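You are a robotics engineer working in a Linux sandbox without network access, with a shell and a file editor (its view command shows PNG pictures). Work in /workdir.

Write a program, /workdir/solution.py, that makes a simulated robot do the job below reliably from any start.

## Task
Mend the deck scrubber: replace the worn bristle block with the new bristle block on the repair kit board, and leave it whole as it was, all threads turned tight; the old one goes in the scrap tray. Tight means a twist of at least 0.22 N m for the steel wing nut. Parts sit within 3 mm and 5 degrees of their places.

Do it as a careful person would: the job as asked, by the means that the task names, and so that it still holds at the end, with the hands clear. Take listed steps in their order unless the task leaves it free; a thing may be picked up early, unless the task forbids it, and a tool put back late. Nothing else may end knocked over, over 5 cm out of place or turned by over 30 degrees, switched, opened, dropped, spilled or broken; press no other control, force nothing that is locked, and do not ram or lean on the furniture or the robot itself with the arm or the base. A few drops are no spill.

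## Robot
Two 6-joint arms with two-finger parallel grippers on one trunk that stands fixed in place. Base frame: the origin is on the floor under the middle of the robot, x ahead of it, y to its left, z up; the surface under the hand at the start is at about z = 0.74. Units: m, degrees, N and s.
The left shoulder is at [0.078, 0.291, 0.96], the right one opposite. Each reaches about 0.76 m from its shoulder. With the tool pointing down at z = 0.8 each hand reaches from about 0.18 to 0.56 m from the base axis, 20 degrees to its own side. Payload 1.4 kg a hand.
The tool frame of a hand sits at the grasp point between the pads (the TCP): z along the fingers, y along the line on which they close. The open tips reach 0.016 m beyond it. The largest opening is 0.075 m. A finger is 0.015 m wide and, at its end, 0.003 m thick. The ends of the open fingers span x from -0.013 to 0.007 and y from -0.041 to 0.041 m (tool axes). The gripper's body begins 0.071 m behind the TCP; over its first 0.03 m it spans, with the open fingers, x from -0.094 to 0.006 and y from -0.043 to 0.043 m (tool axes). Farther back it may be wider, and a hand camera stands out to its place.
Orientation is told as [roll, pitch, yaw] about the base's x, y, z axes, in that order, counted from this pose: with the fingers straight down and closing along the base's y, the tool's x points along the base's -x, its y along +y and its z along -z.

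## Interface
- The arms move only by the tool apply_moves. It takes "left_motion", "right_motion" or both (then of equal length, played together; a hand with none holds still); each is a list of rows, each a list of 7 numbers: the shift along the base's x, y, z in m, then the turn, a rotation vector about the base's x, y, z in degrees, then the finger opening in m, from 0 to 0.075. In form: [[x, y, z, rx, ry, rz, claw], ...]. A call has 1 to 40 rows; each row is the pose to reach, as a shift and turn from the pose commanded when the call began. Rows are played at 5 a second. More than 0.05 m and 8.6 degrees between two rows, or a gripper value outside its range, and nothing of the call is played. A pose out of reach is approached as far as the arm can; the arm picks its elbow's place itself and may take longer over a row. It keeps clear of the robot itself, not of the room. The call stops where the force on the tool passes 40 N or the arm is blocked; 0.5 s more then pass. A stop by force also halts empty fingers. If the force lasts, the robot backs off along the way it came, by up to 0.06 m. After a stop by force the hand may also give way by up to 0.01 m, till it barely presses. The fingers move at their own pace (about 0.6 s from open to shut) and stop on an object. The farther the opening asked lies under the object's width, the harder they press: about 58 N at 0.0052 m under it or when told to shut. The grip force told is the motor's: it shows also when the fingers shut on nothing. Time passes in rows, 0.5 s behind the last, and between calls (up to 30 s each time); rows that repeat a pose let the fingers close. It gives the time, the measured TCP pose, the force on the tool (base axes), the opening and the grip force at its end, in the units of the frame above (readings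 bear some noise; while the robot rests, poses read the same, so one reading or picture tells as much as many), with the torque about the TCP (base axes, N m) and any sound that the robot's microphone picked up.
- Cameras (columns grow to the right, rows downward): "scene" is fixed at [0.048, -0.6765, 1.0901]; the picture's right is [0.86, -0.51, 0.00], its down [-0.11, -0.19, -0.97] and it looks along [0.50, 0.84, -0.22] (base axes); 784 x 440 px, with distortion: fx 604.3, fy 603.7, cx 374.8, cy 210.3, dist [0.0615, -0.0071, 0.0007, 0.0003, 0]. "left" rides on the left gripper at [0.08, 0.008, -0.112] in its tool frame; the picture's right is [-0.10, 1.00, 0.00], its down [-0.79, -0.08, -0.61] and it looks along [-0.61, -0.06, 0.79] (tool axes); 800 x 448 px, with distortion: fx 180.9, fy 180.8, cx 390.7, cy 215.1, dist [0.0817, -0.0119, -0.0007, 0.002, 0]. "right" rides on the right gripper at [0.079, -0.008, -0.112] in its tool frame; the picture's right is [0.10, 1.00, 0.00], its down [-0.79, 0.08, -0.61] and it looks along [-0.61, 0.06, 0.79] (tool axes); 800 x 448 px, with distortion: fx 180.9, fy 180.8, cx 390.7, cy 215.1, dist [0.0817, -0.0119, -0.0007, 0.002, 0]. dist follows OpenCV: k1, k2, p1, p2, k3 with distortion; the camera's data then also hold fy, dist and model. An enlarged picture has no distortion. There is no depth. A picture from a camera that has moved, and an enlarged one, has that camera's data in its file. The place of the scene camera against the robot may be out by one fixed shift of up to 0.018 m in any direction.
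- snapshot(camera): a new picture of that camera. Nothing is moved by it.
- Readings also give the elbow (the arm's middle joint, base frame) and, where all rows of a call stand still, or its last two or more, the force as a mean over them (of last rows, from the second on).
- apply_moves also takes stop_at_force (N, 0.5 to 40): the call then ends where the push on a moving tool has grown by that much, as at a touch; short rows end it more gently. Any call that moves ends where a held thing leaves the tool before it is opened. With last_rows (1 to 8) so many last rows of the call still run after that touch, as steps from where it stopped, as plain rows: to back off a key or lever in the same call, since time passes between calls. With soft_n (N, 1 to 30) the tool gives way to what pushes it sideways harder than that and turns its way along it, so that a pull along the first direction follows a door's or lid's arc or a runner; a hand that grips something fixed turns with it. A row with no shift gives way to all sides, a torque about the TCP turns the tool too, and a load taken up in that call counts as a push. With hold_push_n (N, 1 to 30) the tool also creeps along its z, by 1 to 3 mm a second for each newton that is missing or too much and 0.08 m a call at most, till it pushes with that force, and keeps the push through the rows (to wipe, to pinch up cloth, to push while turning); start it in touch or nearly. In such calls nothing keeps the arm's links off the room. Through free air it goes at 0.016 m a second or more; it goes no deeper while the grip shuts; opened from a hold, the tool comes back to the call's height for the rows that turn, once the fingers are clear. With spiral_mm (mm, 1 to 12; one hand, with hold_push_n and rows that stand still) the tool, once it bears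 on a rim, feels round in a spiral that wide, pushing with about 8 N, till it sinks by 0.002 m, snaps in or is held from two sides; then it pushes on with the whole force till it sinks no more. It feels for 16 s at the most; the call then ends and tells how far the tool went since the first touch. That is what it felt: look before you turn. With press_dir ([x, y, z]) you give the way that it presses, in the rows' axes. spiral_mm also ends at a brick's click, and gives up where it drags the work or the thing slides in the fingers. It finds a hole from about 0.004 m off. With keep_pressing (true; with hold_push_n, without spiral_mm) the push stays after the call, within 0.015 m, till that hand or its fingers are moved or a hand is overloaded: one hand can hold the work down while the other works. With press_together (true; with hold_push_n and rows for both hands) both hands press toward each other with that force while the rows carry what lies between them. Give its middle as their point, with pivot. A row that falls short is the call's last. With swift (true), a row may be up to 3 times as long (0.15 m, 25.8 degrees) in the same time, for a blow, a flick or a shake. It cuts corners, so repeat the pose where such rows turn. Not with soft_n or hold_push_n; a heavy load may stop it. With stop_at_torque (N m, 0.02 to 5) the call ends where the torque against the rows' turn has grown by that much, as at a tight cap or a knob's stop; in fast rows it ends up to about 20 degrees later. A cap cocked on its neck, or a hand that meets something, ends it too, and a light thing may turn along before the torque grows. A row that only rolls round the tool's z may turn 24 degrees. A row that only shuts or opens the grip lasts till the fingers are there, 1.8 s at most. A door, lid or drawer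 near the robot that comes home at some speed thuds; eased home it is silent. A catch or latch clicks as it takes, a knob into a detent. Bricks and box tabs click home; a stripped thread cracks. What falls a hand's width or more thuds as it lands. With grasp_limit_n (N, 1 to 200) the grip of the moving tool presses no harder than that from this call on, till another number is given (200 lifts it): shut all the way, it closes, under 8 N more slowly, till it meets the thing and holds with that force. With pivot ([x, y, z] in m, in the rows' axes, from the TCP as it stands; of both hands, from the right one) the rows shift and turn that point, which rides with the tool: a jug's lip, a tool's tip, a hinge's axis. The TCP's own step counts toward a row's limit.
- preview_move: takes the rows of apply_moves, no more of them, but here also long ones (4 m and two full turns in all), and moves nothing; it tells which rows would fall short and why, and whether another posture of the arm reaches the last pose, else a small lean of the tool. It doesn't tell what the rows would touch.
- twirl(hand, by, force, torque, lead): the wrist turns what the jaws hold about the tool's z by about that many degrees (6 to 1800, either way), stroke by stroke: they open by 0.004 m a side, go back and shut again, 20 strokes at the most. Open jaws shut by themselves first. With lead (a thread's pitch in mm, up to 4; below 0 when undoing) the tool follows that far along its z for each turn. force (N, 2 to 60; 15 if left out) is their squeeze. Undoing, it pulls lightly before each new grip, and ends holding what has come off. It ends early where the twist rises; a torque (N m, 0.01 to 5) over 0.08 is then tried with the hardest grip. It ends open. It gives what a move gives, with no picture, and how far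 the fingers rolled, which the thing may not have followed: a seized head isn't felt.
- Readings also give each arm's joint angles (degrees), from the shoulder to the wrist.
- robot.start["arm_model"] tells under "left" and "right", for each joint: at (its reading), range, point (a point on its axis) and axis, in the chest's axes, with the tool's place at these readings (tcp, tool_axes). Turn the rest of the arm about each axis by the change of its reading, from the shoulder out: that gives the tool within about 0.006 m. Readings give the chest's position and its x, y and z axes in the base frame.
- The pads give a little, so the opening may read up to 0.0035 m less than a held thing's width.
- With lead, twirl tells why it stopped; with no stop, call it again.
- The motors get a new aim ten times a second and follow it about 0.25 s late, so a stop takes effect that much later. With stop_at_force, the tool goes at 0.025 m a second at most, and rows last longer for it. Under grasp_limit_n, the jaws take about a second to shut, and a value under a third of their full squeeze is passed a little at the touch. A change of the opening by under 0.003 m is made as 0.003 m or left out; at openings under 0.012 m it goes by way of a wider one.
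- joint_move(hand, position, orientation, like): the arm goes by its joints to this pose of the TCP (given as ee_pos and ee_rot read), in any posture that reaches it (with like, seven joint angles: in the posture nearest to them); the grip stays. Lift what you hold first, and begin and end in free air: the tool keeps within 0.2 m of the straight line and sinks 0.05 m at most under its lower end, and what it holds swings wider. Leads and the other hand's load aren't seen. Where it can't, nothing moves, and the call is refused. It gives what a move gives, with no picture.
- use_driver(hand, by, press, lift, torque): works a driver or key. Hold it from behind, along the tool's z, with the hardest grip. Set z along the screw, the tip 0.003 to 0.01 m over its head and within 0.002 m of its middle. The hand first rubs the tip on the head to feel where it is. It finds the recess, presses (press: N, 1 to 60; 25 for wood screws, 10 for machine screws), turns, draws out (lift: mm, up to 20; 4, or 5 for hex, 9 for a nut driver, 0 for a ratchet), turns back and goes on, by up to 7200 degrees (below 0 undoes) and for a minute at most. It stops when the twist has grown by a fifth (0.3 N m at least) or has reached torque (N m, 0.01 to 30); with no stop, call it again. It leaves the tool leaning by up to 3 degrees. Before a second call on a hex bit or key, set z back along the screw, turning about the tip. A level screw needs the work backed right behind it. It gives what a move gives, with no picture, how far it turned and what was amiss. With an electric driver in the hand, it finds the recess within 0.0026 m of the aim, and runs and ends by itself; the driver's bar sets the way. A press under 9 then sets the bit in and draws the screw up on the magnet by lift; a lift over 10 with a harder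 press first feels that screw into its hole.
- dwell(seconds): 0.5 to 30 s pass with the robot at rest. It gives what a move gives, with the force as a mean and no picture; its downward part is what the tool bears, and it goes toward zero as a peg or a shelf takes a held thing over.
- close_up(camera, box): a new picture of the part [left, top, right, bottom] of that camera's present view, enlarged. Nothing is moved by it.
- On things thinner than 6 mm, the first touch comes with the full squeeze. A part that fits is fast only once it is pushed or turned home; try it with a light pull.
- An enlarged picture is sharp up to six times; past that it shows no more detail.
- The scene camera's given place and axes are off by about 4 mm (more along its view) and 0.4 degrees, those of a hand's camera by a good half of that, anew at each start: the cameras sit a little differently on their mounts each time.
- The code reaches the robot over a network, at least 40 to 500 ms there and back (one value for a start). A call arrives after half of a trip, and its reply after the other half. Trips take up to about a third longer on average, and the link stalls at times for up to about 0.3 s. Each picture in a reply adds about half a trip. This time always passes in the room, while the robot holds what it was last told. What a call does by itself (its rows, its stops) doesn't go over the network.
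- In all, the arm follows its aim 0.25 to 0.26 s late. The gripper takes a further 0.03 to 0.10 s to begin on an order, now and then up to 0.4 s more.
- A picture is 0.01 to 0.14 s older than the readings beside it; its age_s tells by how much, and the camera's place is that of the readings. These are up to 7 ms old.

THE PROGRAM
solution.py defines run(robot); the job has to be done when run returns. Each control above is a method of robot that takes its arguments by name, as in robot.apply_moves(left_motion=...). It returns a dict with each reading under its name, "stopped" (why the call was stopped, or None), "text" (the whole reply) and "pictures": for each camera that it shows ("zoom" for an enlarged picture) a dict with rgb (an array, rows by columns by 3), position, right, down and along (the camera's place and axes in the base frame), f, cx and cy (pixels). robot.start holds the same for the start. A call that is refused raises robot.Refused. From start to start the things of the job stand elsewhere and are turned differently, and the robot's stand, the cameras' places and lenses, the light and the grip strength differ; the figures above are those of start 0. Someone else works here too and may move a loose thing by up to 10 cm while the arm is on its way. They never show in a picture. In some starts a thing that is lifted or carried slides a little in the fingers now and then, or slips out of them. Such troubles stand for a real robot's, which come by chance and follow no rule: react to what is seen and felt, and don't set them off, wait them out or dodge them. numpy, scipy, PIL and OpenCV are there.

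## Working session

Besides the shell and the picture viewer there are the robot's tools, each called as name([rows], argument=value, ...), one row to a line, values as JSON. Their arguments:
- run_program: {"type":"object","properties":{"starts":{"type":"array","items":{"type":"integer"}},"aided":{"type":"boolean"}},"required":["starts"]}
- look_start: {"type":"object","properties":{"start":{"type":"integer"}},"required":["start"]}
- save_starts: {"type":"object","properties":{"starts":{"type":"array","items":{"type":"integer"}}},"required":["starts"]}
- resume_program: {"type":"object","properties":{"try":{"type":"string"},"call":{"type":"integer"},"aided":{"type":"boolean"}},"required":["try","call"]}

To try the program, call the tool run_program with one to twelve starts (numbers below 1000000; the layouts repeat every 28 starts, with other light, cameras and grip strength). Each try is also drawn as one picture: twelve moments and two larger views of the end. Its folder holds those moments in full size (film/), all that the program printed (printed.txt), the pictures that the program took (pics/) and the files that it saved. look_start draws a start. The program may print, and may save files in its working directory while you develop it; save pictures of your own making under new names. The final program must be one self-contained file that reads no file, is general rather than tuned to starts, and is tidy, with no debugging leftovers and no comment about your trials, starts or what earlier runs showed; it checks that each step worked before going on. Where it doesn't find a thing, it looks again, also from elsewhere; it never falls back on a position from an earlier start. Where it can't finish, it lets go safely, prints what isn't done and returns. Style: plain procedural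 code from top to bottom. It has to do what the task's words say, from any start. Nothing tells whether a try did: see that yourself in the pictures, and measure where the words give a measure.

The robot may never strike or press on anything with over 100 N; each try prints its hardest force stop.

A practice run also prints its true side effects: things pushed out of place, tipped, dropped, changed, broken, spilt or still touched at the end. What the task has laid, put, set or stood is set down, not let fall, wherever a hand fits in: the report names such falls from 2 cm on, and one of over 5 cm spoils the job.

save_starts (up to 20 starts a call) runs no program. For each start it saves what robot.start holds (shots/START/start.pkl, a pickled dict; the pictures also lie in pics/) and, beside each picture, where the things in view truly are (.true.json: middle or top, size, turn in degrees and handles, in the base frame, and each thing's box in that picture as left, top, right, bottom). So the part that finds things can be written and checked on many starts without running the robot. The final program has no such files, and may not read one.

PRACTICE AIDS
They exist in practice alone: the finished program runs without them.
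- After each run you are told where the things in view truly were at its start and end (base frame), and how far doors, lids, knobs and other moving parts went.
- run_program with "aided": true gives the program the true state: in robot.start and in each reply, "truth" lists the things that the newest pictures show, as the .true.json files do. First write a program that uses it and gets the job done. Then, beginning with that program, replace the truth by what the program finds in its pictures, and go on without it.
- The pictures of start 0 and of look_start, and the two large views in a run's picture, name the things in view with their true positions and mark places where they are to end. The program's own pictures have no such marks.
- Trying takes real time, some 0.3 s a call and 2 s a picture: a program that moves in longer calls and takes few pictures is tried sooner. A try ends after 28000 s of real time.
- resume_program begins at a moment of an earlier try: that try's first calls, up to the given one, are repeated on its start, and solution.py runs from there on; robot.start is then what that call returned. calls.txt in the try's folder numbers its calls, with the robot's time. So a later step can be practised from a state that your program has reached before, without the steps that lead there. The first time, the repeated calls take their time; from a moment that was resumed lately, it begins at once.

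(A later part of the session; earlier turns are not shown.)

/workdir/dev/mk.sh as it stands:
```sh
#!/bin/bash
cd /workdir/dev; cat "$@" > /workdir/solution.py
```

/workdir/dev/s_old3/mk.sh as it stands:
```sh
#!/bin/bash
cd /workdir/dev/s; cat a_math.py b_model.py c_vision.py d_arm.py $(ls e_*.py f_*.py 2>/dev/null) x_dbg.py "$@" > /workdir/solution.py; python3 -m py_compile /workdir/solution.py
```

```bash
cd /workdir/dev/s; ls -la; wc -l *.py; cat mk.sh; ls /workdir/runs | tail -30
```

```text
total 224
drwxr-xr-x 3 agent agent  4096 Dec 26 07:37 .
drwxr-xr-x 8 agent agent  4096 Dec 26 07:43 ..
-rw-r--r-- 1 agent agent  4252 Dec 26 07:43 a_math.py
-rw-r--r-- 1 agent agent  4229 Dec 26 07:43 b_model.py
-rw-r--r-- 1 agent agent 12580 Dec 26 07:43 c_vision.py
-rw-r--r-- 1 agent agent  9778 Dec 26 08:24 d_arm.py
-rw-r--r-- 1 agent agent 10048 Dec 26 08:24 e_find.py
-rw-r--r-- 1 agent agent   632 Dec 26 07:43 ed.py
-rw-r--r-- 1 agent agent  5071 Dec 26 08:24 f0_carry.py
-rw-r--r-- 1 agent agent  9936 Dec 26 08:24 f1_nut.py
-rw-r--r-- 1 agent agent  7299 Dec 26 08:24 f2_bar.py
-rw-r--r-- 1 agent agent 10482 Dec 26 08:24 f3_blocks.py
-rw-r--r-- 1 agent agent  2856 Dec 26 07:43 f9_run.py
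-rw-r--r-- 1 agent agent   585 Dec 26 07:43 jumps.py
-rwxr-xr-x 1 agent agent   420 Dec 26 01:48 mk.sh
-rwxr-xr-x 1 agent agent   190 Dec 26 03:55 n.sh
drwxr-xr-x 2 agent agent  4096 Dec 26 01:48 old
-rw-r--r-- 1 agent agent   263 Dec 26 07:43 ov.py
-rw-r--r-- 1 agent agent   254 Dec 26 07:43 ovs.py
-rw-r--r-- 1 agent agent  1924 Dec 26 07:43 pre.py
-rw-r--r-- 1 agent agent   608 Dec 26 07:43 rw.py
-rw-r--r-- 1 agent agent  1541 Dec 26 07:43 t1.py
-rw-r--r-- 1 agent agent  1105 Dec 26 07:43 t10.py
-rw-r--r-- 1 agent agent   412 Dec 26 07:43 t11.py
-rw-r--r-- 1 agent agent  1346 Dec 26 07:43 t12.py
-rw-r--r-- 1 agent agent   756 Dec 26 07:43 t13.py
-rw-r--r-- 1 agent agent  1095 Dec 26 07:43 t14.py
-rw-r--r-- 1 agent agent  1892 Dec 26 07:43 t15.py
-rw-r--r-- 1 agent agent   876 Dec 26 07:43 t16.py
-rw-r--r-- 1 agent agent   946 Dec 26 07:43 t17.py
-rw-r--r-- 1 agent agent   575 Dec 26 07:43 t2.py
-rw-r--r-- 1 agent agent  1040 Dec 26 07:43 t3.py
-rw-r--r-- 1 agent agent  1965 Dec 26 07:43 t4.py
-rw-r--r-- 1 agent agent  2034 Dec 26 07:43 t5.py
-rw-r--r-- 1 agent agent  1799 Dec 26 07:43 t6.py
-rw-r--r-- 1 agent agent   875 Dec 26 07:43 t7.py
-rw-r--r-- 1 agent agent  1058 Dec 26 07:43 t8.py
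-rw-r--r-- 1 agent agent  1065 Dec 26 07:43 t9.py
-rw-r--r-- 1 agent agent   872 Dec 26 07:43 undef.py
-rw-r--r-- 1 agent agent  4804 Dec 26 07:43 x_dbg.py
   142 a_math.py
    75 b_model.py
   224 c_vision.py
   243 d_arm.py
   202 e_find.py
    14 ed.py
   109 f0_carry.py
   240 f1_nut.py
   205 f2_bar.py
   264 f3_blocks.py
    67 f9_run.py
    11 jumps.py
     3 ov.py
     6 ovs.py
    27 pre.py
     7 rw.py
    20 t1.py
    16 t10.py
     9 t11.py
    30 t12.py
    18 t13.py
    21 t14.py
    30 t15.py
    15 t16.py
    15 t17.py
     9 t2.py
    16 t3.py
    33 t4.py
    35 t5.py
    32 t6.py
    13 t7.py
    16 t8.py
    16 t9.py
    14 undef.py
    70 x_dbg.py
  2267 total
#!/bin/bash
# mk.sh [run tag] [extra files]
cd /workdir/dev/s; cat a_math.py b_model.py c_vision.py d_arm.py e_find.py f[0-9]_*.py x_dbg.py > /workdir/solution.py
if [ -n "$1" ] && [ ! -f "$1" ]; then echo "RESUME = ('$1', '$2')" >> /workdir/solution.py; grep "CHECKPOINT $2 " /workdir/runs/$1/notes.txt; shift; shift; fi
for f in "$@"; do cat $f >> /workdir/solution.py; done
python3 -m py_compile /workdir/solution.py
038_start26
038_start27
038_start3
038_start37
038_start39
039_start12
039_start17
039_start21
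039_start3
039_start32
039_start33
039_start37
039_start39
039_start41
039_start44
039_start45
039_start48
040_start32
041_start28
041_start29
041_start30
041_start31
041_start32
041_start34
041_start35
041_start37
041_start41
041_start44
041_start48
041_start52
```

```bash
cd /workdir/dev/s; cat a_math.py b_model.py
```

```text
from contextlib import suppress
from types import SimpleNamespace

import cv2
import numpy as np
from scipy.optimize import linprog
from scipy.spatial import ConvexHull
from scipy.spatial.transform import Rotation


class Trouble(Exception):
    """A step did not work."""


# ---------------------------------------------------------------- poses

DOWN = np.diag([-1.0, 1.0, -1.0])
FINGERTIP, TIP_CORNER = (0, 0, 16), (6.3, 0, 16)


def rotation(vector):
    return Rotation.from_rotvec(vector, degrees=True).as_matrix()


def rotation_vector(matrix):
    return Rotation.from_matrix(matrix).as_rotvec(degrees=True)


def pose(matrix=np.eye(3), point=(0, 0, 0)):
    result = np.eye(4)
    result[:3, :3], result[:3, 3] = matrix, point
    return result


def inverse(T):
    return pose(T[:3, :3].T, -T[:3, :3].T @ T[:3, 3])


def carry(T, points):
    return np.asarray(points, float) @ T[:3, :3].T + T[:3, 3]


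def place(x=0, y=0, z=0, yaw=0):
    return pose(rotation([0, 0, yaw]), (x, y, z))


def raised(T, height):
    return place(z=height) @ T


def level(T, height):
    return place(*T[:2, 3], height, heading(T))


def twist(six):
    return pose(rotation(six[3:]), six[:3])


def untwist(T):
    return np.r_[T[:3, 3], rotation_vector(T[:3, :3])]


def difference(A, B):
    """Shift and turn that lead from pose A to pose B, in the outer frame."""
    return np.r_[B[:3, 3] - A[:3, 3], rotation_vector(B[:3, :3] @ A[:3, :3].T)]


def moved(T, six):
    return pose(rotation(six[3:]) @ T[:3, :3], T[:3, 3] + six[:3])


def heading(T):
    return np.degrees(np.arctan2(T[1, 0], T[0, 0]))


def wrap(angle, period=360):
    return (angle + period / 2) % period - period / 2


def square(matrix):
    u, _, vt = np.linalg.svd(matrix)
    return u @ vt


def tool(point, yaw=0, lean=0, roll=0, at=FINGERTIP):
    """Tool pose with its point `at` on `point`; the fingers' fins face `yaw` and the tips lead by `lean`."""
    R = rotation([0, 0, yaw]) @ rotation([roll, 0, 0]) @ rotation([0, -lean, 0]) @ DOWN
    return pose(R, np.asarray(point, float) - R @ at)


def attitude(T):
    """A tool pose as fingertip, tilt and yaw, which can be blended."""
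    x, y, z, w = Rotation.from_matrix(T[:3, :3] @ DOWN).as_quat()
    yaw = wrap(2 * np.degrees(np.arctan2(z, w)))
    return np.r_[carry(T, FINGERTIP), rotation_vector(rotation([0, 0, -yaw]) @ T[:3, :3] @ DOWN)[:2], yaw]


def from_attitude(six):
    R = rotation([0, 0, six[5]]) @ rotation([*six[3:5], 0]) @ DOWN
    return pose(R, six[:3] - R @ FINGERTIP)


# ---------------------------------------------------------------- arm kinematics

JOINTS = [0, 1, 3, 4, 5, 6]


def arm_model(start, name):
    model = start['arm_model'][name]
    chest = pose(square(np.array(start['chest axes']).T), np.array(start['chest position']) * 1000)
    axes = np.array(model['axis'])[JOINTS] @ chest[:3, :3].T
    return SimpleNamespace(
        rest=np.array(model['at'])[JOINTS], limits=np.array(model['range'])[JOINTS],
        points=carry(chest, np.array(model['point'])[JOINTS] * 1000), axes=axes / np.linalg.norm(axes, axis=1)[:, None],
        tool=chest @ pose(square(np.array(model['tool_axes']).T), np.array(model['tcp']) * 1000))


def forward(arm, angles):
    """Tool pose at these joint angles, and its change per degree of each joint."""
    T, axes, points = np.eye(4), [], []
    for R, axis, point in zip(rotation(arm.axes * (angles - arm.rest)[:, None]), arm.axes, arm.points):
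        axes.append(T[:3, :3] @ axis)
        points.append(carry(T, point))
        T = T @ pose(R, point - R @ point)
    T = T @ arm.tool
    return T, np.vstack([np.radians(np.cross(axes, T[:3, 3] - points)).T, np.transpose(axes)])


def backward(arm, goal, angles, limits):
    """Joint angles within the limits for a tool pose, and by how much they miss it."""
    weight = np.array([1, 1, 1, 3, 3, 3])
    for _ in range(40):
        T, J = forward(arm, angles)
        miss = difference(T, goal) * weight
        if np.linalg.norm(miss) < 0.01:
            break
        J = J * weight[:, None]
        step = np.linalg.solve(J.T @ J + 0.003 * np.eye(6), J.T @ miss)
        angles = np.clip(angles + step * min(1, 20 / np.abs(step).max()), *limits.T)
    return angles, np.linalg.norm(miss)


# ---------------------------------------------------------------- shapes, as lists of convex solids

def solid(points, colour='', edges=True):
    points = np.asarray(points, float)
    hull = ConvexHull(points)
    normals = hull.equations[:, :3]
    found = [(*np.delete(facet, k), i, j) for i, facet in enumerate(hull.simplices)
             for k, j in enumerate(hull.neighbors[i]) if j > i and normals[i] @ normals[j] < 0.99999]
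    a, b, i, j = np.transpose(found)
    return SimpleNamespace(
        points=points, planes=np.unique(hull.equations.round(5) + 0.0, axis=0), colour=colour, edges=edges,
        a=points[a], b=points[b], left=normals[i], right=normals[j], sharp=(normals[i] * normals[j]).sum(1) < 0.85)


def corners(shape):
    return np.vstack([body.points for body in shape])


def prism(outline, bottom, top, colour='', edges=True):
    return solid([(x, y, z) for z in (bottom, top) for x, y in outline], colour, edges)


def cuboid(x0, x1, y0, y1, bottom, top, colour='', edges=True):
    return prism([(x0, y0), (x1, y0), (x1, y1), (x0, y1)], bottom, top, colour, edges)


def post(y, rings, colour=''):
    turns = np.arange(20) * np.pi / 10
    return solid([(r * np.cos(t), y + r * np.sin(t), z) for r, z in rings for t in turns], colour)


def mirrored(half, y=0):
    return [(x, y + side * width) for x, width in half for side in (-1, 1)]


def block_shape(colour, bristles, height):
    """Origin under the middle of the flange; x points to the end that goes in first."""
    tufts = [(x, y, z) for z, half in ((23.85, [(-19, 15.5), (38, 15.5)]), (height, [(-20.5, 17.5), (39.5, 17.5)]))
             for x, y in mirrored(half)]
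    return [prism(mirrored([(-40, 21.5), (37, 21.5), (40, 18.5)]), 0, 5.6, colour),
            cuboid(-20.2, 38.9, -16.45, 16.45, 5.6, 23.85, colour), solid(tufts, bristles, False)]


def finger_shape(opening, margin=0.0):
    """Both fingers in the tool frame: their ends alone, or with a margin the whole gripper as a screen."""
    end = [(6.3, 0.33, 15.6), (6.3, 1.4, 16.1), (6.3, 3, 15.6), (-5.7, 0.33, 15.6), (-5.7, 3, 15.6),
           (6.5, 2.1, -10), (6.5, 7.4, -10), (-32, 2.1, -10), (-32, 4.1, -10)]
    root = end[5:] + [(7, 4, -71), (7, 23, -55), (-95, 4, -71), (-75, 21, -55)]
    pad = np.array([(x, y, z) for x in (-1, 1) for y in (-1, 1) for z in (-1, 1)]) * margin
    pieces = [(np.array(piece)[:, None] + pad).reshape(-1, 3) for piece in ([end, root] if margin else [end])]
    return [solid((piece + (0, opening / 2, 0)) * (1, side, 1), 'dark', not margin) for piece in pieces for side in (-1, 1)]


PLATE_TOP, BAR_SEAT, BAR_THICK, STUD_TOP, PIN_Y = 11.8, 17.5, 10.95, 39.5, 113.0
SLOTS, SEATED_X, TRAY_FLOOR, TABLE_TOP = (-84, -28, 28, 84), 34.0, 4.0, -9.0
NUT_SEAT, BOARD_LEVEL = BAR_SEAT + BAR_THICK, 749.0

HOLDER = [cuboid(-35.9, 77.8, -122, 122, 0, PLATE_TOP), cuboid(74, 78.7, -122, 122, PLATE_TOP, 21.5),
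          post(0, [(4, PLATE_TOP), (4, STUD_TOP - 1.5), (2.8, STUD_TOP)])]
HOLDER += [post(y, [(3, PLATE_TOP), (3, 31.6), (1.9, 33.7)]) for y in (-PIN_Y, PIN_Y)]
HOLDER += [prism(mirrored(half, y), bottom, top) for y in (-112, -56, 0, 56, 112) for half, bottom, top in (
    ([(21.1, 7.6), (25, 9.7), (74, 9.7)], 18.7, 21.45), ([(14.1, 2.8), (18.3, 5.8), (74, 5.8)], PLATE_TOP, 18.7))]
BOARD = [cuboid(-91.1, 118.2, -310, 310, -9, 0, 'wood')]
BOARD += [cuboid(x, x + a, side * 123.65 + side * b, side * 131.2, 0, 5.9) for side in (-1, 1)
          for x, a, b in ((-45, 7.55, -23.85), (-45, 31.4, 0), (87.85, -7.55, -23.85), (87.85, -31.4, 0))]
BAR = [cuboid(-11, 11, -122, 122, 0, BAR_THICK, 'red')]
BAR += [post(y, [(r, BAR_THICK), (r, BAR_THICK + 0.02)], 'dark') for y, r in ((-PIN_Y, 4.5), (0, 5.2), (PIN_Y, 4.5))]
TRAY = [cuboid(*sides, 0, top, 'orange', False) for *sides, top in (
    (-75, 75, -60, 60, TRAY_FLOOR), (-75, -71, -60, 60, 28), (71, 75, -60, 60, 28), (-75, 75, -60, -56, 28), (-75, 75, 56, 60, 28))]
NUT = [post(0, [(8.5, 0), (8.5, 10.5)])]
NUT += [solid([(x, side * r, z) for x in (-1.9, 1.9) for r, z in ((7.5, 2.5), (7.5, 10.5), (12.7, 20.3), (17.5, 20.5), (19.5, 18), (18.2, 7))])
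        for side in (-1, 1)]
NEW_BLOCK, WORN_BLOCK = block_shape('blue', 'gold', 53.5), block_shape('grey', 'grey', 35.5)
```

```bash
cd /workdir/dev/s; cat c_vision.py d_arm.py
```

```text
# ---------------------------------------------------------------- fitting shapes to a picture
# A scene is a list of (shape, pose in the camera's frame).

WIDE_VIEW, WORK_VIEW, LOW_VIEW, TIP_VIEW = [190, 10, 590, 234], [220, 70, 560, 260], [220, 130, 560, 320], [315, 150, 465, 234]
SHADES = dict(red=(16, -7, -9), blue=(-8, -2, 10), gold=(9, 1, -10), orange=(18, -2, -16), wood=(6, 0, -6),
              grey=(-5, -5, -3), dark=(-10, -10, -10))
HUES = dict(red=(358, 12, 0.22), orange=(21, 11, 0.42), gold=(42, 13, 0.5), blue=(217, 15, 0.3), grey=None)


def project(view, points):
    depth = np.maximum(points[..., 2], 0.1)
    x, y = points[..., 0] / depth, points[..., 1] / depth
    if 'dist' in view:
        k1, k2, p1, p2, k3 = view['dist']
        r2 = x * x + y * y
        gain = 1 + r2 * (k1 + r2 * (k2 + r2 * k3))
        x, y = x * gain + 2 * p1 * x * y + p2 * (r2 + 2 * x * x), y * gain + p1 * (r2 + 2 * y * y) + 2 * p2 * x * y
        x = np.where(r2 > 5.5, 1e3, x)
    return np.stack([view['cx'] + view['f'] * x, view['cy'] + view.get('fy', view['f']) * y], -1)


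def camera_pose(view):
    return pose(square(np.array([view['right'], view['down'], view['along']]).T), np.array(view['position']) * 1000)


def in_picture(view, points, border=4):
    pixels, (height, width) = project(view, points), view['rgb'].shape[:2]
    return (points[..., 2] > 20) & (pixels >= border).all(-1) & (pixels < (width - border, height - border)).all(-1)


def tint(view, colour):
    """How much each pixel looks like this colour, from 0 to 1. Dark backgrounds are not grey; glare in the tray is orange."""
    if colour not in view:
        smooth = cv2.GaussianBlur(view['rgb'].astype(np.float32) / 255, (0, 0), 0.8)
        hue, saturation, value = cv2.split(cv2.cvtColor(smooth, cv2.COLOR_RGB2HSV))
        if colour == 'grey':
            ramps = (0.52 - value / np.percentile(value, 90)) / 0.1, (0.07 - saturation * value) / 0.04
        else:
            middle, width, faintest = HUES[colour]
            ramps = (width - np.abs(wrap(hue - middle))) / 6, (saturation - faintest) / 0.1, (value - 0.12) / 0.06
        image = cv2.morphologyEx(np.clip(np.array(ramps) + 0.5, 0, 1).prod(0), cv2.MORPH_CLOSE, np.ones((9, 9)))
        if colour == 'grey':
            image = cv2.morphologyEx(image, cv2.MORPH_TOPHAT, np.ones((151, 151)))
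        if colour == 'orange':
            for blob in cv2.findContours(np.uint8(image > 0.4), cv2.RETR_EXTERNAL, cv2.CHAIN_APPROX_SIMPLE)[0]:
                cv2.fillConvexPoly(image, cv2.convexHull(blob), 1)
        view[colour] = image
    return view[colour]


def lookup(image, pixels):
    u, v = np.rint(pixels[..., 0]).astype(int), np.rint(pixels[..., 1]).astype(int)
    height, width = image.shape
    return np.where((u >= 0) & (u < width) & (v >= 0) & (v < height), image[v.clip(0, height - 1), u.clip(0, width - 1)], 0)


def trace(scene, rays, shrink=0.0):
    """Depth (in ray lengths) and colour of the first solid on each ray from the camera."""
    depth, colour = np.full(len(rays), np.inf), np.full(len(rays), '', 'U8')
    for shape, T in scene:
        eye, local = inverse(T)[:3, 3], rays @ T[:3, :3]
        for body in shape:
            slope = body.planes[:, :3] @ local.T
            cut = -(body.planes[:, :3] @ eye + body.planes[:, 3] + shrink)[:, None] / np.where(slope == 0, 1e-12, slope)
            enter, leave = np.where(slope < 0, cut, 0).max(0), np.where(slope >= 0, cut, np.inf).min(0)
            hit = (enter < leave) & (enter < depth)
            depth[hit], colour[hit] = enter[hit], body.colour
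    return depth, colour


def outline(view, shape, T, screens, gap=6):
    """Points along the visible edges of a shape, and the edges' directions, in the shape's frame."""
    eye, starts, ends = inverse(T)[:3, 3], [], []
    for body in shape:
        if body.edges:
            left, right = ((body.left * (eye - body.a)).sum(1) > 0), ((body.right * (eye - body.a)).sum(1) > 0)
            drawn = (left != right) | (left & right & body.sharp)
            starts.append(body.a[drawn])
            ends.append(body.b[drawn])
    starts, along = np.vstack(starts), np.vstack(ends) - np.vstack(starts)
    lengths = np.linalg.norm(along, axis=1)
    counts = np.ceil(lengths / 0.7).astype(int)
    edge = np.repeat(np.arange(len(counts)), counts)
    stride = along[edge] / counts[edge, None]
    points = starts[edge] + stride * (np.arange(len(edge)) - (np.cumsum(counts) - counts)[edge] + 0.5)[:, None]
    run = np.linalg.norm(project(view, carry(T, points + stride)) - project(view, carry(T, points)), axis=1)
    seen = np.diff(np.cumsum(run * in_picture(view, carry(T, points))) // gap, prepend=0) > 0
    seen[seen] = trace([(shape, T)] + screens, carry(T, points[seen]), 0.2)[0] >= 1
    return points[seen], (along / lengths[:, None])[edge[seen]]


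def rays_through(view, pixels):
    return np.c_[(pixels - (view['cx'], view['cy'])) / view['f'], np.ones(len(pixels))]


def nearest_edges(view, scene, points, directions, reach):
    """For each outline point of the scene's first shape: the picture's edge near it, the way across, and a weight.

    Far off, only the step in colour that the scene foretells counts; close by, any edge that is not against it."""
    if 'smooth' not in view:
        view['smooth'] = cv2.GaussianBlur(np.sqrt(view['rgb'].astype(np.float32) / 255), (0, 0), 0.7)
    pixels = project(view, carry(scene[0][1], points))
    along = project(view, carry(scene[0][1], points + 0.1 * directions)) - pixels
    along /= np.linalg.norm(along, axis=1)[:, None] + 1e-12
    across = along[:, ::-1] * (-1, 1)
    sides = trace(scene, rays_through(view, np.vstack([pixels + 2 * across, pixels - 2 * across])))[1]
    foretold = np.subtract(*np.array([SHADES.get(side, (0, 0, 0)) for side in sides]).reshape(2, -1, 3)) / 100
    size = np.linalg.norm(foretold, axis=1)

    steps = np.arange(-reach - 1.5, reach + 1.51, 0.5)
    grid = pixels[:, None] + steps[:, None] * across[:, None]
    profile = sum(cv2.remap(view['smooth'], (grid + k * along[:, None]).astype(np.float32), None, cv2.INTER_LINEAR,
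                            borderMode=cv2.BORDER_REPLICATE) for k in range(-2, 3))
    change, steps = (profile[:, 4:] - profile[:, :-4]) / 10, steps[3:-3]
    agreed = (change * foretold[:, None]).sum(-1) / (size[:, None] + 1e-9)
    grey = change.mean(-1)
    strength = np.sqrt(grey ** 2 + 3 * ((change - grey[..., None]) ** 2).sum(-1)) * (agreed > -0.004)
    if reach > 4 and np.mean(size > 0.05) > 0.15:
        strength = 1.7 * agreed.clip(0) * (size > 0.05)[:, None]

    before, peak, after = strength[:, :-2], strength[:, 1:-1], strength[:, 2:]
    merit = np.where((peak >= before) & (peak > after), peak * np.exp(-0.5 * (steps / (0.7 * reach)) ** 2), 0)
    best = np.arange(len(points)), merit.argmax(1)
    before, peak, after = before[best], peak[best], after[best]
    offset = steps[best[1]] + 0.5 * np.clip(0.5 * (before - after) / np.minimum(before - 2 * peak + after, -1e-9), -1, 1)
    return pixels + offset[:, None] * across, across, (merit[best] > 0) * np.clip((peak - 0.004) / 0.03, 0, 1)


def fit(view, shape, T, screens, reaches=(8, 5, 3, 2), spread=(20, 20, 20, 10, 10, 10), riders=()):
    """Pull a shape onto the picture's edges; `spread` is how far (mm, degrees) it may be from T in its own axes.

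    Screens and riders may hide it; the riders' poses count from the shape's. Gives the pose, the share of the visible
    outline that lies on edges, and the number of points on that outline."""
    first, stiffness = T, np.diag(1 / np.square(spread, dtype=float))
    for reach in reaches:
        others = screens + [(other, T @ where) for other, where in riders]
        points, directions = outline(view, shape, T, others, 10 if reach > 4 else 6)
        if len(points) < 8:
            return first, 0.0, 0
        found, across, weight = nearest_edges(view, [(shape, T)] + others, points, directions, reach)
        for power in (1, 1, 2, 2):
            misses = [((project(view, carry(T @ twist(step), points)) - found) * across).sum(1)
                      for step in np.eye(7, 6, -1) * 0.01]
            J = (np.array(misses[1:]) - misses[0]).T / 0.01
            trust = weight / (1 + (misses[0] / (0.3 * reach)) ** 2) ** power
            T = T @ twist(-np.linalg.solve(J.T @ (J * trust[:, None]) + stiffness,
                                           J.T @ (trust * misses[0]) + stiffness @ untwist(inverse(first) @ T)))
    return T, np.mean(np.minimum(2 * weight, 1) * np.exp(-0.5 * (misses[0] / 0.7) ** 2)), len(points)


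def best_fit(view, shape, guesses, screens, reaches, spread):
    """The best of the fits from several guesses, and its score."""
    fits = [fit(view, shape, guess, screens, reaches, spread) for guess in guesses]
    return max(fits, key=lambda found: found[1] * found[2] ** 0.5)[:2]


def around(T, distance):
    return [T @ place(x * distance, y * distance) for x, y in ((0, 0), (1, 0), (-1, 0), (0, 1), (0, -1))]


def evidence(view, colour, screens):
    """For each pixel, how much it speaks for this colour; nothing where a known thing is the cause."""
    neutral = 0.58 if colour == 'red' else 0.4
    image = ((tint(view, colour) - neutral) / (1 - neutral)).astype(np.float32)
    for shape, T in screens:
        for body in shape:
            points = carry(T, body.points)
            pixels = project(view, points)[(points[:, 2] > 5) & (np.abs(project(view, points)) < 5000).all(1)]
            if body.colour in (colour, 'dark') and len(pixels) > 2:
                cv2.fillConvexPoly(image, cv2.convexHull(pixels.astype(np.int32)), 0)
    return image


def coloured_points(view, shape, T, gap):
    """Points about `gap` apart on those faces of a shape at T that are turned to the camera, by colour."""
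    points = carry(T, corners(shape))
    sight = 100 * (points.mean(0) - inverse(view['frame'])[:3, 3])
    eye, sideways = points.mean(0) - sight, np.linalg.svd(sight[None])[2][1:]
    spans = (points - points.mean(0)) @ sideways.T
    grid = np.meshgrid(*[np.arange(low + gap / 2, high, gap) for low, high in zip(spans.min(0), spans.max(0))])
    rays = sight + np.stack(grid, -1).reshape(-1, 2) @ sideways
    depth, colours = trace([(shape, place(*-eye) @ T)], rays)
    return {colour: eye + rays[colours == colour] * depth[colours == colour, None] for colour in HUES if colour in colours}


def lattice(x, y, step):
    """Points on a level, up to x and y from the origin."""
    return np.stack(np.meshgrid(*[np.arange(-(half // step), half // step + 1) * step for half in (x, y)], [0]), -1).reshape(-1, 3)


def search(view, shape, T, screens, reach, step, turns):
    """Slide a shape about on its level and turn it, to where its colours fit best. Gives the pose and its merit (up to 1)."""
    shifts = lattice(reach, reach, step)[:, None]
    images = {colour: evidence(view, colour, screens) for colour in HUES if any(body.colour == colour for body in shape)}
    size = np.ptp(corners(shape), axis=0)
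    found = []
    for turn in turns:
        turned = place(*T[:3, 3], turn) @ pose(T[:3, :3])
        patches = coloured_points(view, shape, turned, np.sqrt(size[0] * size[1]) / 15)
        score = sum(lookup(images[colour], project(view, carry(view['frame'], points + shifts))).sum(1)
                    for colour, points in patches.items())
        found.append((score.max(), place(*shifts[score.argmax(), 0]) @ turned, sum(map(len, patches.values()))))
    score, T, count = max(found, key=lambda entry: entry[0])
    return T, score / count


def edge_merits(view, shape, T, shifts):
    """For each shift of a shape from T, how well the picture's edges run along its outline."""
    if 'grain' not in view:
        grey = cv2.GaussianBlur(np.sqrt(view['rgb'].mean(2) / 255), (0, 0), 1)
        slope = np.gradient(grey, axis=1) + 1j * np.gradient(grey, axis=0)
        grain = -slope ** 2 / (np.abs(slope) ** 2 + 0.012 ** 2)
        view['grain'] = cv2.GaussianBlur(grain.real, (0, 0), 1) + 1j * cv2.GaussianBlur(grain.imag, (0, 0), 1)
    seen = view['frame'] @ T
    points, directions = outline(view, shape, seen, [], 4)
    along = (project(view, carry(seen, points + 0.1 * directions)) - project(view, carry(seen, points))) @ (1, 1j)
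    grain = lookup(view['grain'], project(view, carry(view['frame'], carry(T, points) + shifts[:, None])))
    return (grain * np.exp(-2j * np.angle(along))).real.sum(1) / (len(points) + 10)


def transformed(shape, T):
    return [solid(carry(T, body.points), body.colour, body.edges) for body in shape]


# ---------------------------------------------------------------- the hands: where they truly are, and moving them
# All goals are true tool poses in the holder's frame. Each hand learns from its own camera by how much its joints
# read wrong and where the holder stands (its `belief`: six joint offsets, then the holder's x, y, z and yaw).

DRIFT, SEEING_NOISE = np.array([0, 0, 0, 0.1, 0.1, 0.2, 1, 1, 1, 0.05]), np.array([0.3] * 3 + [0.15] * 3)


def ask(job, control, **arguments):
    try:
        return getattr(job.robot, control)(**arguments)
    except job.robot.Refused as refusal:
        raise Trouble('the robot refuses: %s' % refusal) from None


def read_pose(hand):
    reply = hand.job.reply
    R = Rotation.from_euler('xyz', reply[hand.name + '_ee_rot'], degrees=True).as_matrix() @ DOWN
    return pose(R, np.array(reply[hand.name + '_ee_pos']) * 1000)


def new_hand(job, name, side):
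    hand = SimpleNamespace(name=name, side=side, job=job, arm=arm_model(job.reply, name), belief=np.zeros(10), trim=np.zeros(6),
                           doubt=np.diag(np.square([0, 1.5, 1.5, 3, 3, 3, 0, 0, 0, 0])), mount=None, load=None, claw=75.0, lost=True)
    hand.command = hand.aim = hand.goal = read_pose(hand)
    hand.last_seen = angles(hand)
    return hand


def angles(hand):
    return np.array(hand.job.reply[hand.name + '_joint angles'])[JOINTS]


def opening(hand):
    return hand.job.reply[hand.name + '_gripper_width'] * 1000


def holder_frame(hand):
    return place(*hand.belief[6:])


def true_pose(hand, belief=None):
    belief = hand.belief if belief is None else belief
    error = inverse(forward(hand.arm, angles(hand))[0]) @ forward(hand.arm, angles(hand) + belief[:6])[0]
    return inverse(place(*belief[6:])) @ read_pose(hand) @ error


def learn(hand, seen):
    """One step of a Kalman filter, from a tool pose that was seen."""
    hand.doubt += np.diag((DRIFT * (1 + np.linalg.norm(angles(hand) - hand.last_seen) / 50)) ** 2)
    hand.last_seen, before = angles(hand), hand.belief
    for _ in range(3):
        now = true_pose(hand)
        J = np.array([difference(now, true_pose(hand, hand.belief + step)) for step in np.eye(10) * 0.01]).T / 0.01
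        gain = hand.doubt @ J.T @ np.linalg.inv(J @ hand.doubt @ J.T + np.diag(SEEING_NOISE ** 2))
        hand.belief = before + gain @ (difference(now, seen) + J @ (hand.belief - before))
    hand.doubt = hand.doubt - gain @ J @ hand.doubt


def ease(hand, *goals):
    """How many degrees the elbow stays bent at all these goals; 0 if one is out of reach. A stretched arm is unsteady."""
    margins = np.c_[hand.belief[:6].clip(min=0), hand.belief[:6].clip(max=0)] + np.outer([2, 2, 20, 3, 2, 1.5], [1, -1])
    limits, least = hand.arm.limits + margins, 180
    for goal in goals:
        wanted = holder_frame(hand) @ goal
        seed = np.r_[hand.arm.rest[:5], np.clip(hand.side * attitude(wanted)[5] + 30, -100, 100)]
        joints, miss = backward(hand.arm, wanted, seed, limits)
        if miss > 0.5:
            return 0
        least = min(least, joints[2] - hand.belief[2])
    return least


def start_afresh(hand):
    """Count further moves from where the hand has come to rest."""
    hand.command = hand.aim = read_pose(hand)
    hand.goal, hand.trim = true_pose(hand), np.zeros(6)


def play(hand, poses, **options):
    """Play a list of commanded poses. Tells whether the robot stopped early."""
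    job = hand.job
    for first in range(0, len(poses), 40):
        options[hand.name + '_motion'] = [[*map(float, difference(hand.command, T) / (1000, 1000, 1000, 1, 1, 1)), hand.claw / 1000]
                                          for T in poses[first:first + 40]]
        job.reply = ask(job, 'apply_moves', **options)
        hand.command = poses[first:first + 40][-1]
        raw(hand)  # DBG
        stopped = job.reply['stopped'] or 'out of reach' in job.reply['text']
        if stopped:
            start_afresh(hand)
        if hand.load:
            hand.load.pose = true_pose(hand) @ hand.held
            if opening(hand) < hand.width / 2:
                lost, hand.load = hand.load, None
                lost.pose = resting(job, lost, lost.pose)
                raise lose(lost, 'slipped out of the fingers')
        if stopped:
            return True
    return False


def move(hand, *goals, step=10, turn=6, **options):
    """Go through the goals in rows of at most `step` mm and `turn` degrees."""
    joints, last, poses = angles(hand) + hand.belief[:6], hand.command, []
    for hand.goal in goals:
        wanted = holder_frame(hand) @ hand.goal
        joints = backward(hand.arm, wanted, joints, hand.arm.limits + [-10, 10])[0]
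        hand.aim = wanted @ inverse(forward(hand.arm, joints)[0]) @ forward(hand.arm, joints - hand.belief[:6])[0]
        leg = difference(last, moved(hand.aim, hand.trim))
        count = int(max(1, np.ceil(np.linalg.norm(leg[:3]) / step - 0.05), np.ceil(np.linalg.norm(leg[3:]) / turn - 0.05)))
        poses += [moved(last, leg * (k + 1) / count) for k in range(count)]
        last = poses[-1]
    return play(hand, poses, **options)


def way(hand, start, goal, leg=np.inf):
    """Poses that take the fingertips straight from start to goal; the fins never swing past the robot's side."""
    frame = holder_frame(hand)
    a, b = attitude(frame @ start), attitude(frame @ goal)
    count = int(max(np.linalg.norm((b - a)[:3]) // leg, np.linalg.norm((b - a)[3:]) // 7.5)) + 1
    return [inverse(frame) @ from_attitude(a + (b - a) * (k + 1) / count) for k in range(count)]


def from_shoulder(hand, T):
    return (T[:3, 3] - carry(inverse(holder_frame(hand)), hand.arm.points[0]))[:2]


def within_reach(hand, T, bend=33, most=130):
    """The tool pose T, up to `most` nearer to the shoulder if the elbow would else be bent too little."""
    out = from_shoulder(hand, T)
    nearer = (place(*-out * distance / np.linalg.norm(out)) @ T for distance in range(0, most, 6))
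    return next((near for near in nearer if ease(hand, near) > bend), T)


def easy_way(hand, start, goal):
    return [within_reach(hand, T, 27, 45) for T in way(hand, start, goal)[:-1]] + [goal]


def travel(hand, *goals):
    """Go through free air, and back again if something is in the way."""
    hand.trim = np.zeros(6)
    for goal in goals:
        start = true_pose(hand)
        move(hand, *easy_way(hand, start, goal), step=35, turn=8)
        miss = difference(true_pose(hand), goal)
        if np.linalg.norm(miss[:3]) > 18 or np.linalg.norm(miss[3:]) > 7:
            note('BLOCKED', miss, hand.job.reply['text'][-300:].replace('\n', ' '))  # DBG
            move(hand, *easy_way(hand, hand.goal, start), step=35, turn=8)
            start_afresh(hand)
            raise Trouble('the %s hand does not get where it has to go' % hand.name)
    for _ in range(3):
        if np.linalg.norm(shortfall(hand)[:2]) > 5:
            correct(hand, 0.7)
            move(hand, hand.goal)


def at_least(T, height):
    """The tool pose T with the fingertips at this height at least."""
    return raised(T, max(0, height - carry(T, FINGERTIP)[2]))


def way_up(hand, T):
    """Poses that lead from T to above everything on the board."""
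    high = within_reach(hand, at_least(T, 92))
    return [at_least(T, 70), high] if carry(T, FINGERTIP)[2] < 65 and np.abs(high - T)[:2, 3].max() > 1 else [high]


def rise(hand):
    if carry(true_pose(hand), FINGERTIP)[2] < 85:
        travel(hand, *way_up(hand, true_pose(hand)))


def fly(hand, goal):
    """Go to a goal by a way that leads over everything on the board."""
    if np.linalg.norm(difference(true_pose(hand), goal) / (20, 20, np.inf, 15, 15, 15)) > 1:
        rise(hand)
        if carry(goal, FINGERTIP)[2] < 85:
            travel(hand, *way_up(hand, goal)[::-1])
    travel(hand, goal)


def park(hand):
    """Take a hand up and back to its own side."""
    goal = inverse(holder_frame(hand)) @ tool((300, 330 * hand.side, 960), 0, 10)
    if np.linalg.norm(difference(true_pose(hand), goal)) > 30:
        rise(hand)
        travel(hand, goal)


def jaws(hand, claw, force=200):
    hand.claw = claw
    play(hand, [hand.command] * 3, grasp_limit_n=force)
    return opening(hand)


def shortfall(hand):
    """By how much the soft joints miss their aim, along the holder's axes."""
    return difference(read_pose(hand), hand.aim)[:3] @ holder_frame(hand)[:3, :3]


def correct(hand, gain):
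    """Make up for the shortfall in later moves."""
    hand.trim += gain * np.clip(difference(read_pose(hand), hand.aim), -5, 5)


def settle(hand, goal, within=0.6):
    """Creep up on a goal in free air."""
    for _ in range(6):
        move(hand, goal)
        if np.linalg.norm(shortfall(hand) * (1, 1, 0.4)) < within:
            return
        correct(hand, 0.4)


def descend(hand, goal):
    """Come down on a goal in stages, each of which corrects the one before. Tells whether the hand got there."""
    for height, gain in ((11, 0.8), (0, 0.8), (0, 0.6), (0, 0.6)):
        correct(hand, gain)
        move(hand, raised(goal, height), step=5)
        above = true_pose(hand)[2, 3] - goal[2, 3]
        if height == 0 and not 2 < above < 5:
            break
    note('   descend', difference(true_pose(hand), goal)[:3])  # DBG
    return above < 3


def grasp(hand, goal, width, force=200):
    """Come down around a thing and shut the fingers. If they don't meet its width, open them and go back up."""
    claw, hover = hand.claw, hand.goal
    if descend(hand, goal) and abs(jaws(hand, 0, force) - width) < 1.8:
        return True
    show(hand, 'MISSED')  # DBG
    jaws(hand, claw)
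    travel(hand, hover)
    return False


def release(hand, claw, height):
    hand.load = None
    jaws(hand, claw)
    move(hand, raised(hand.goal, height))
```

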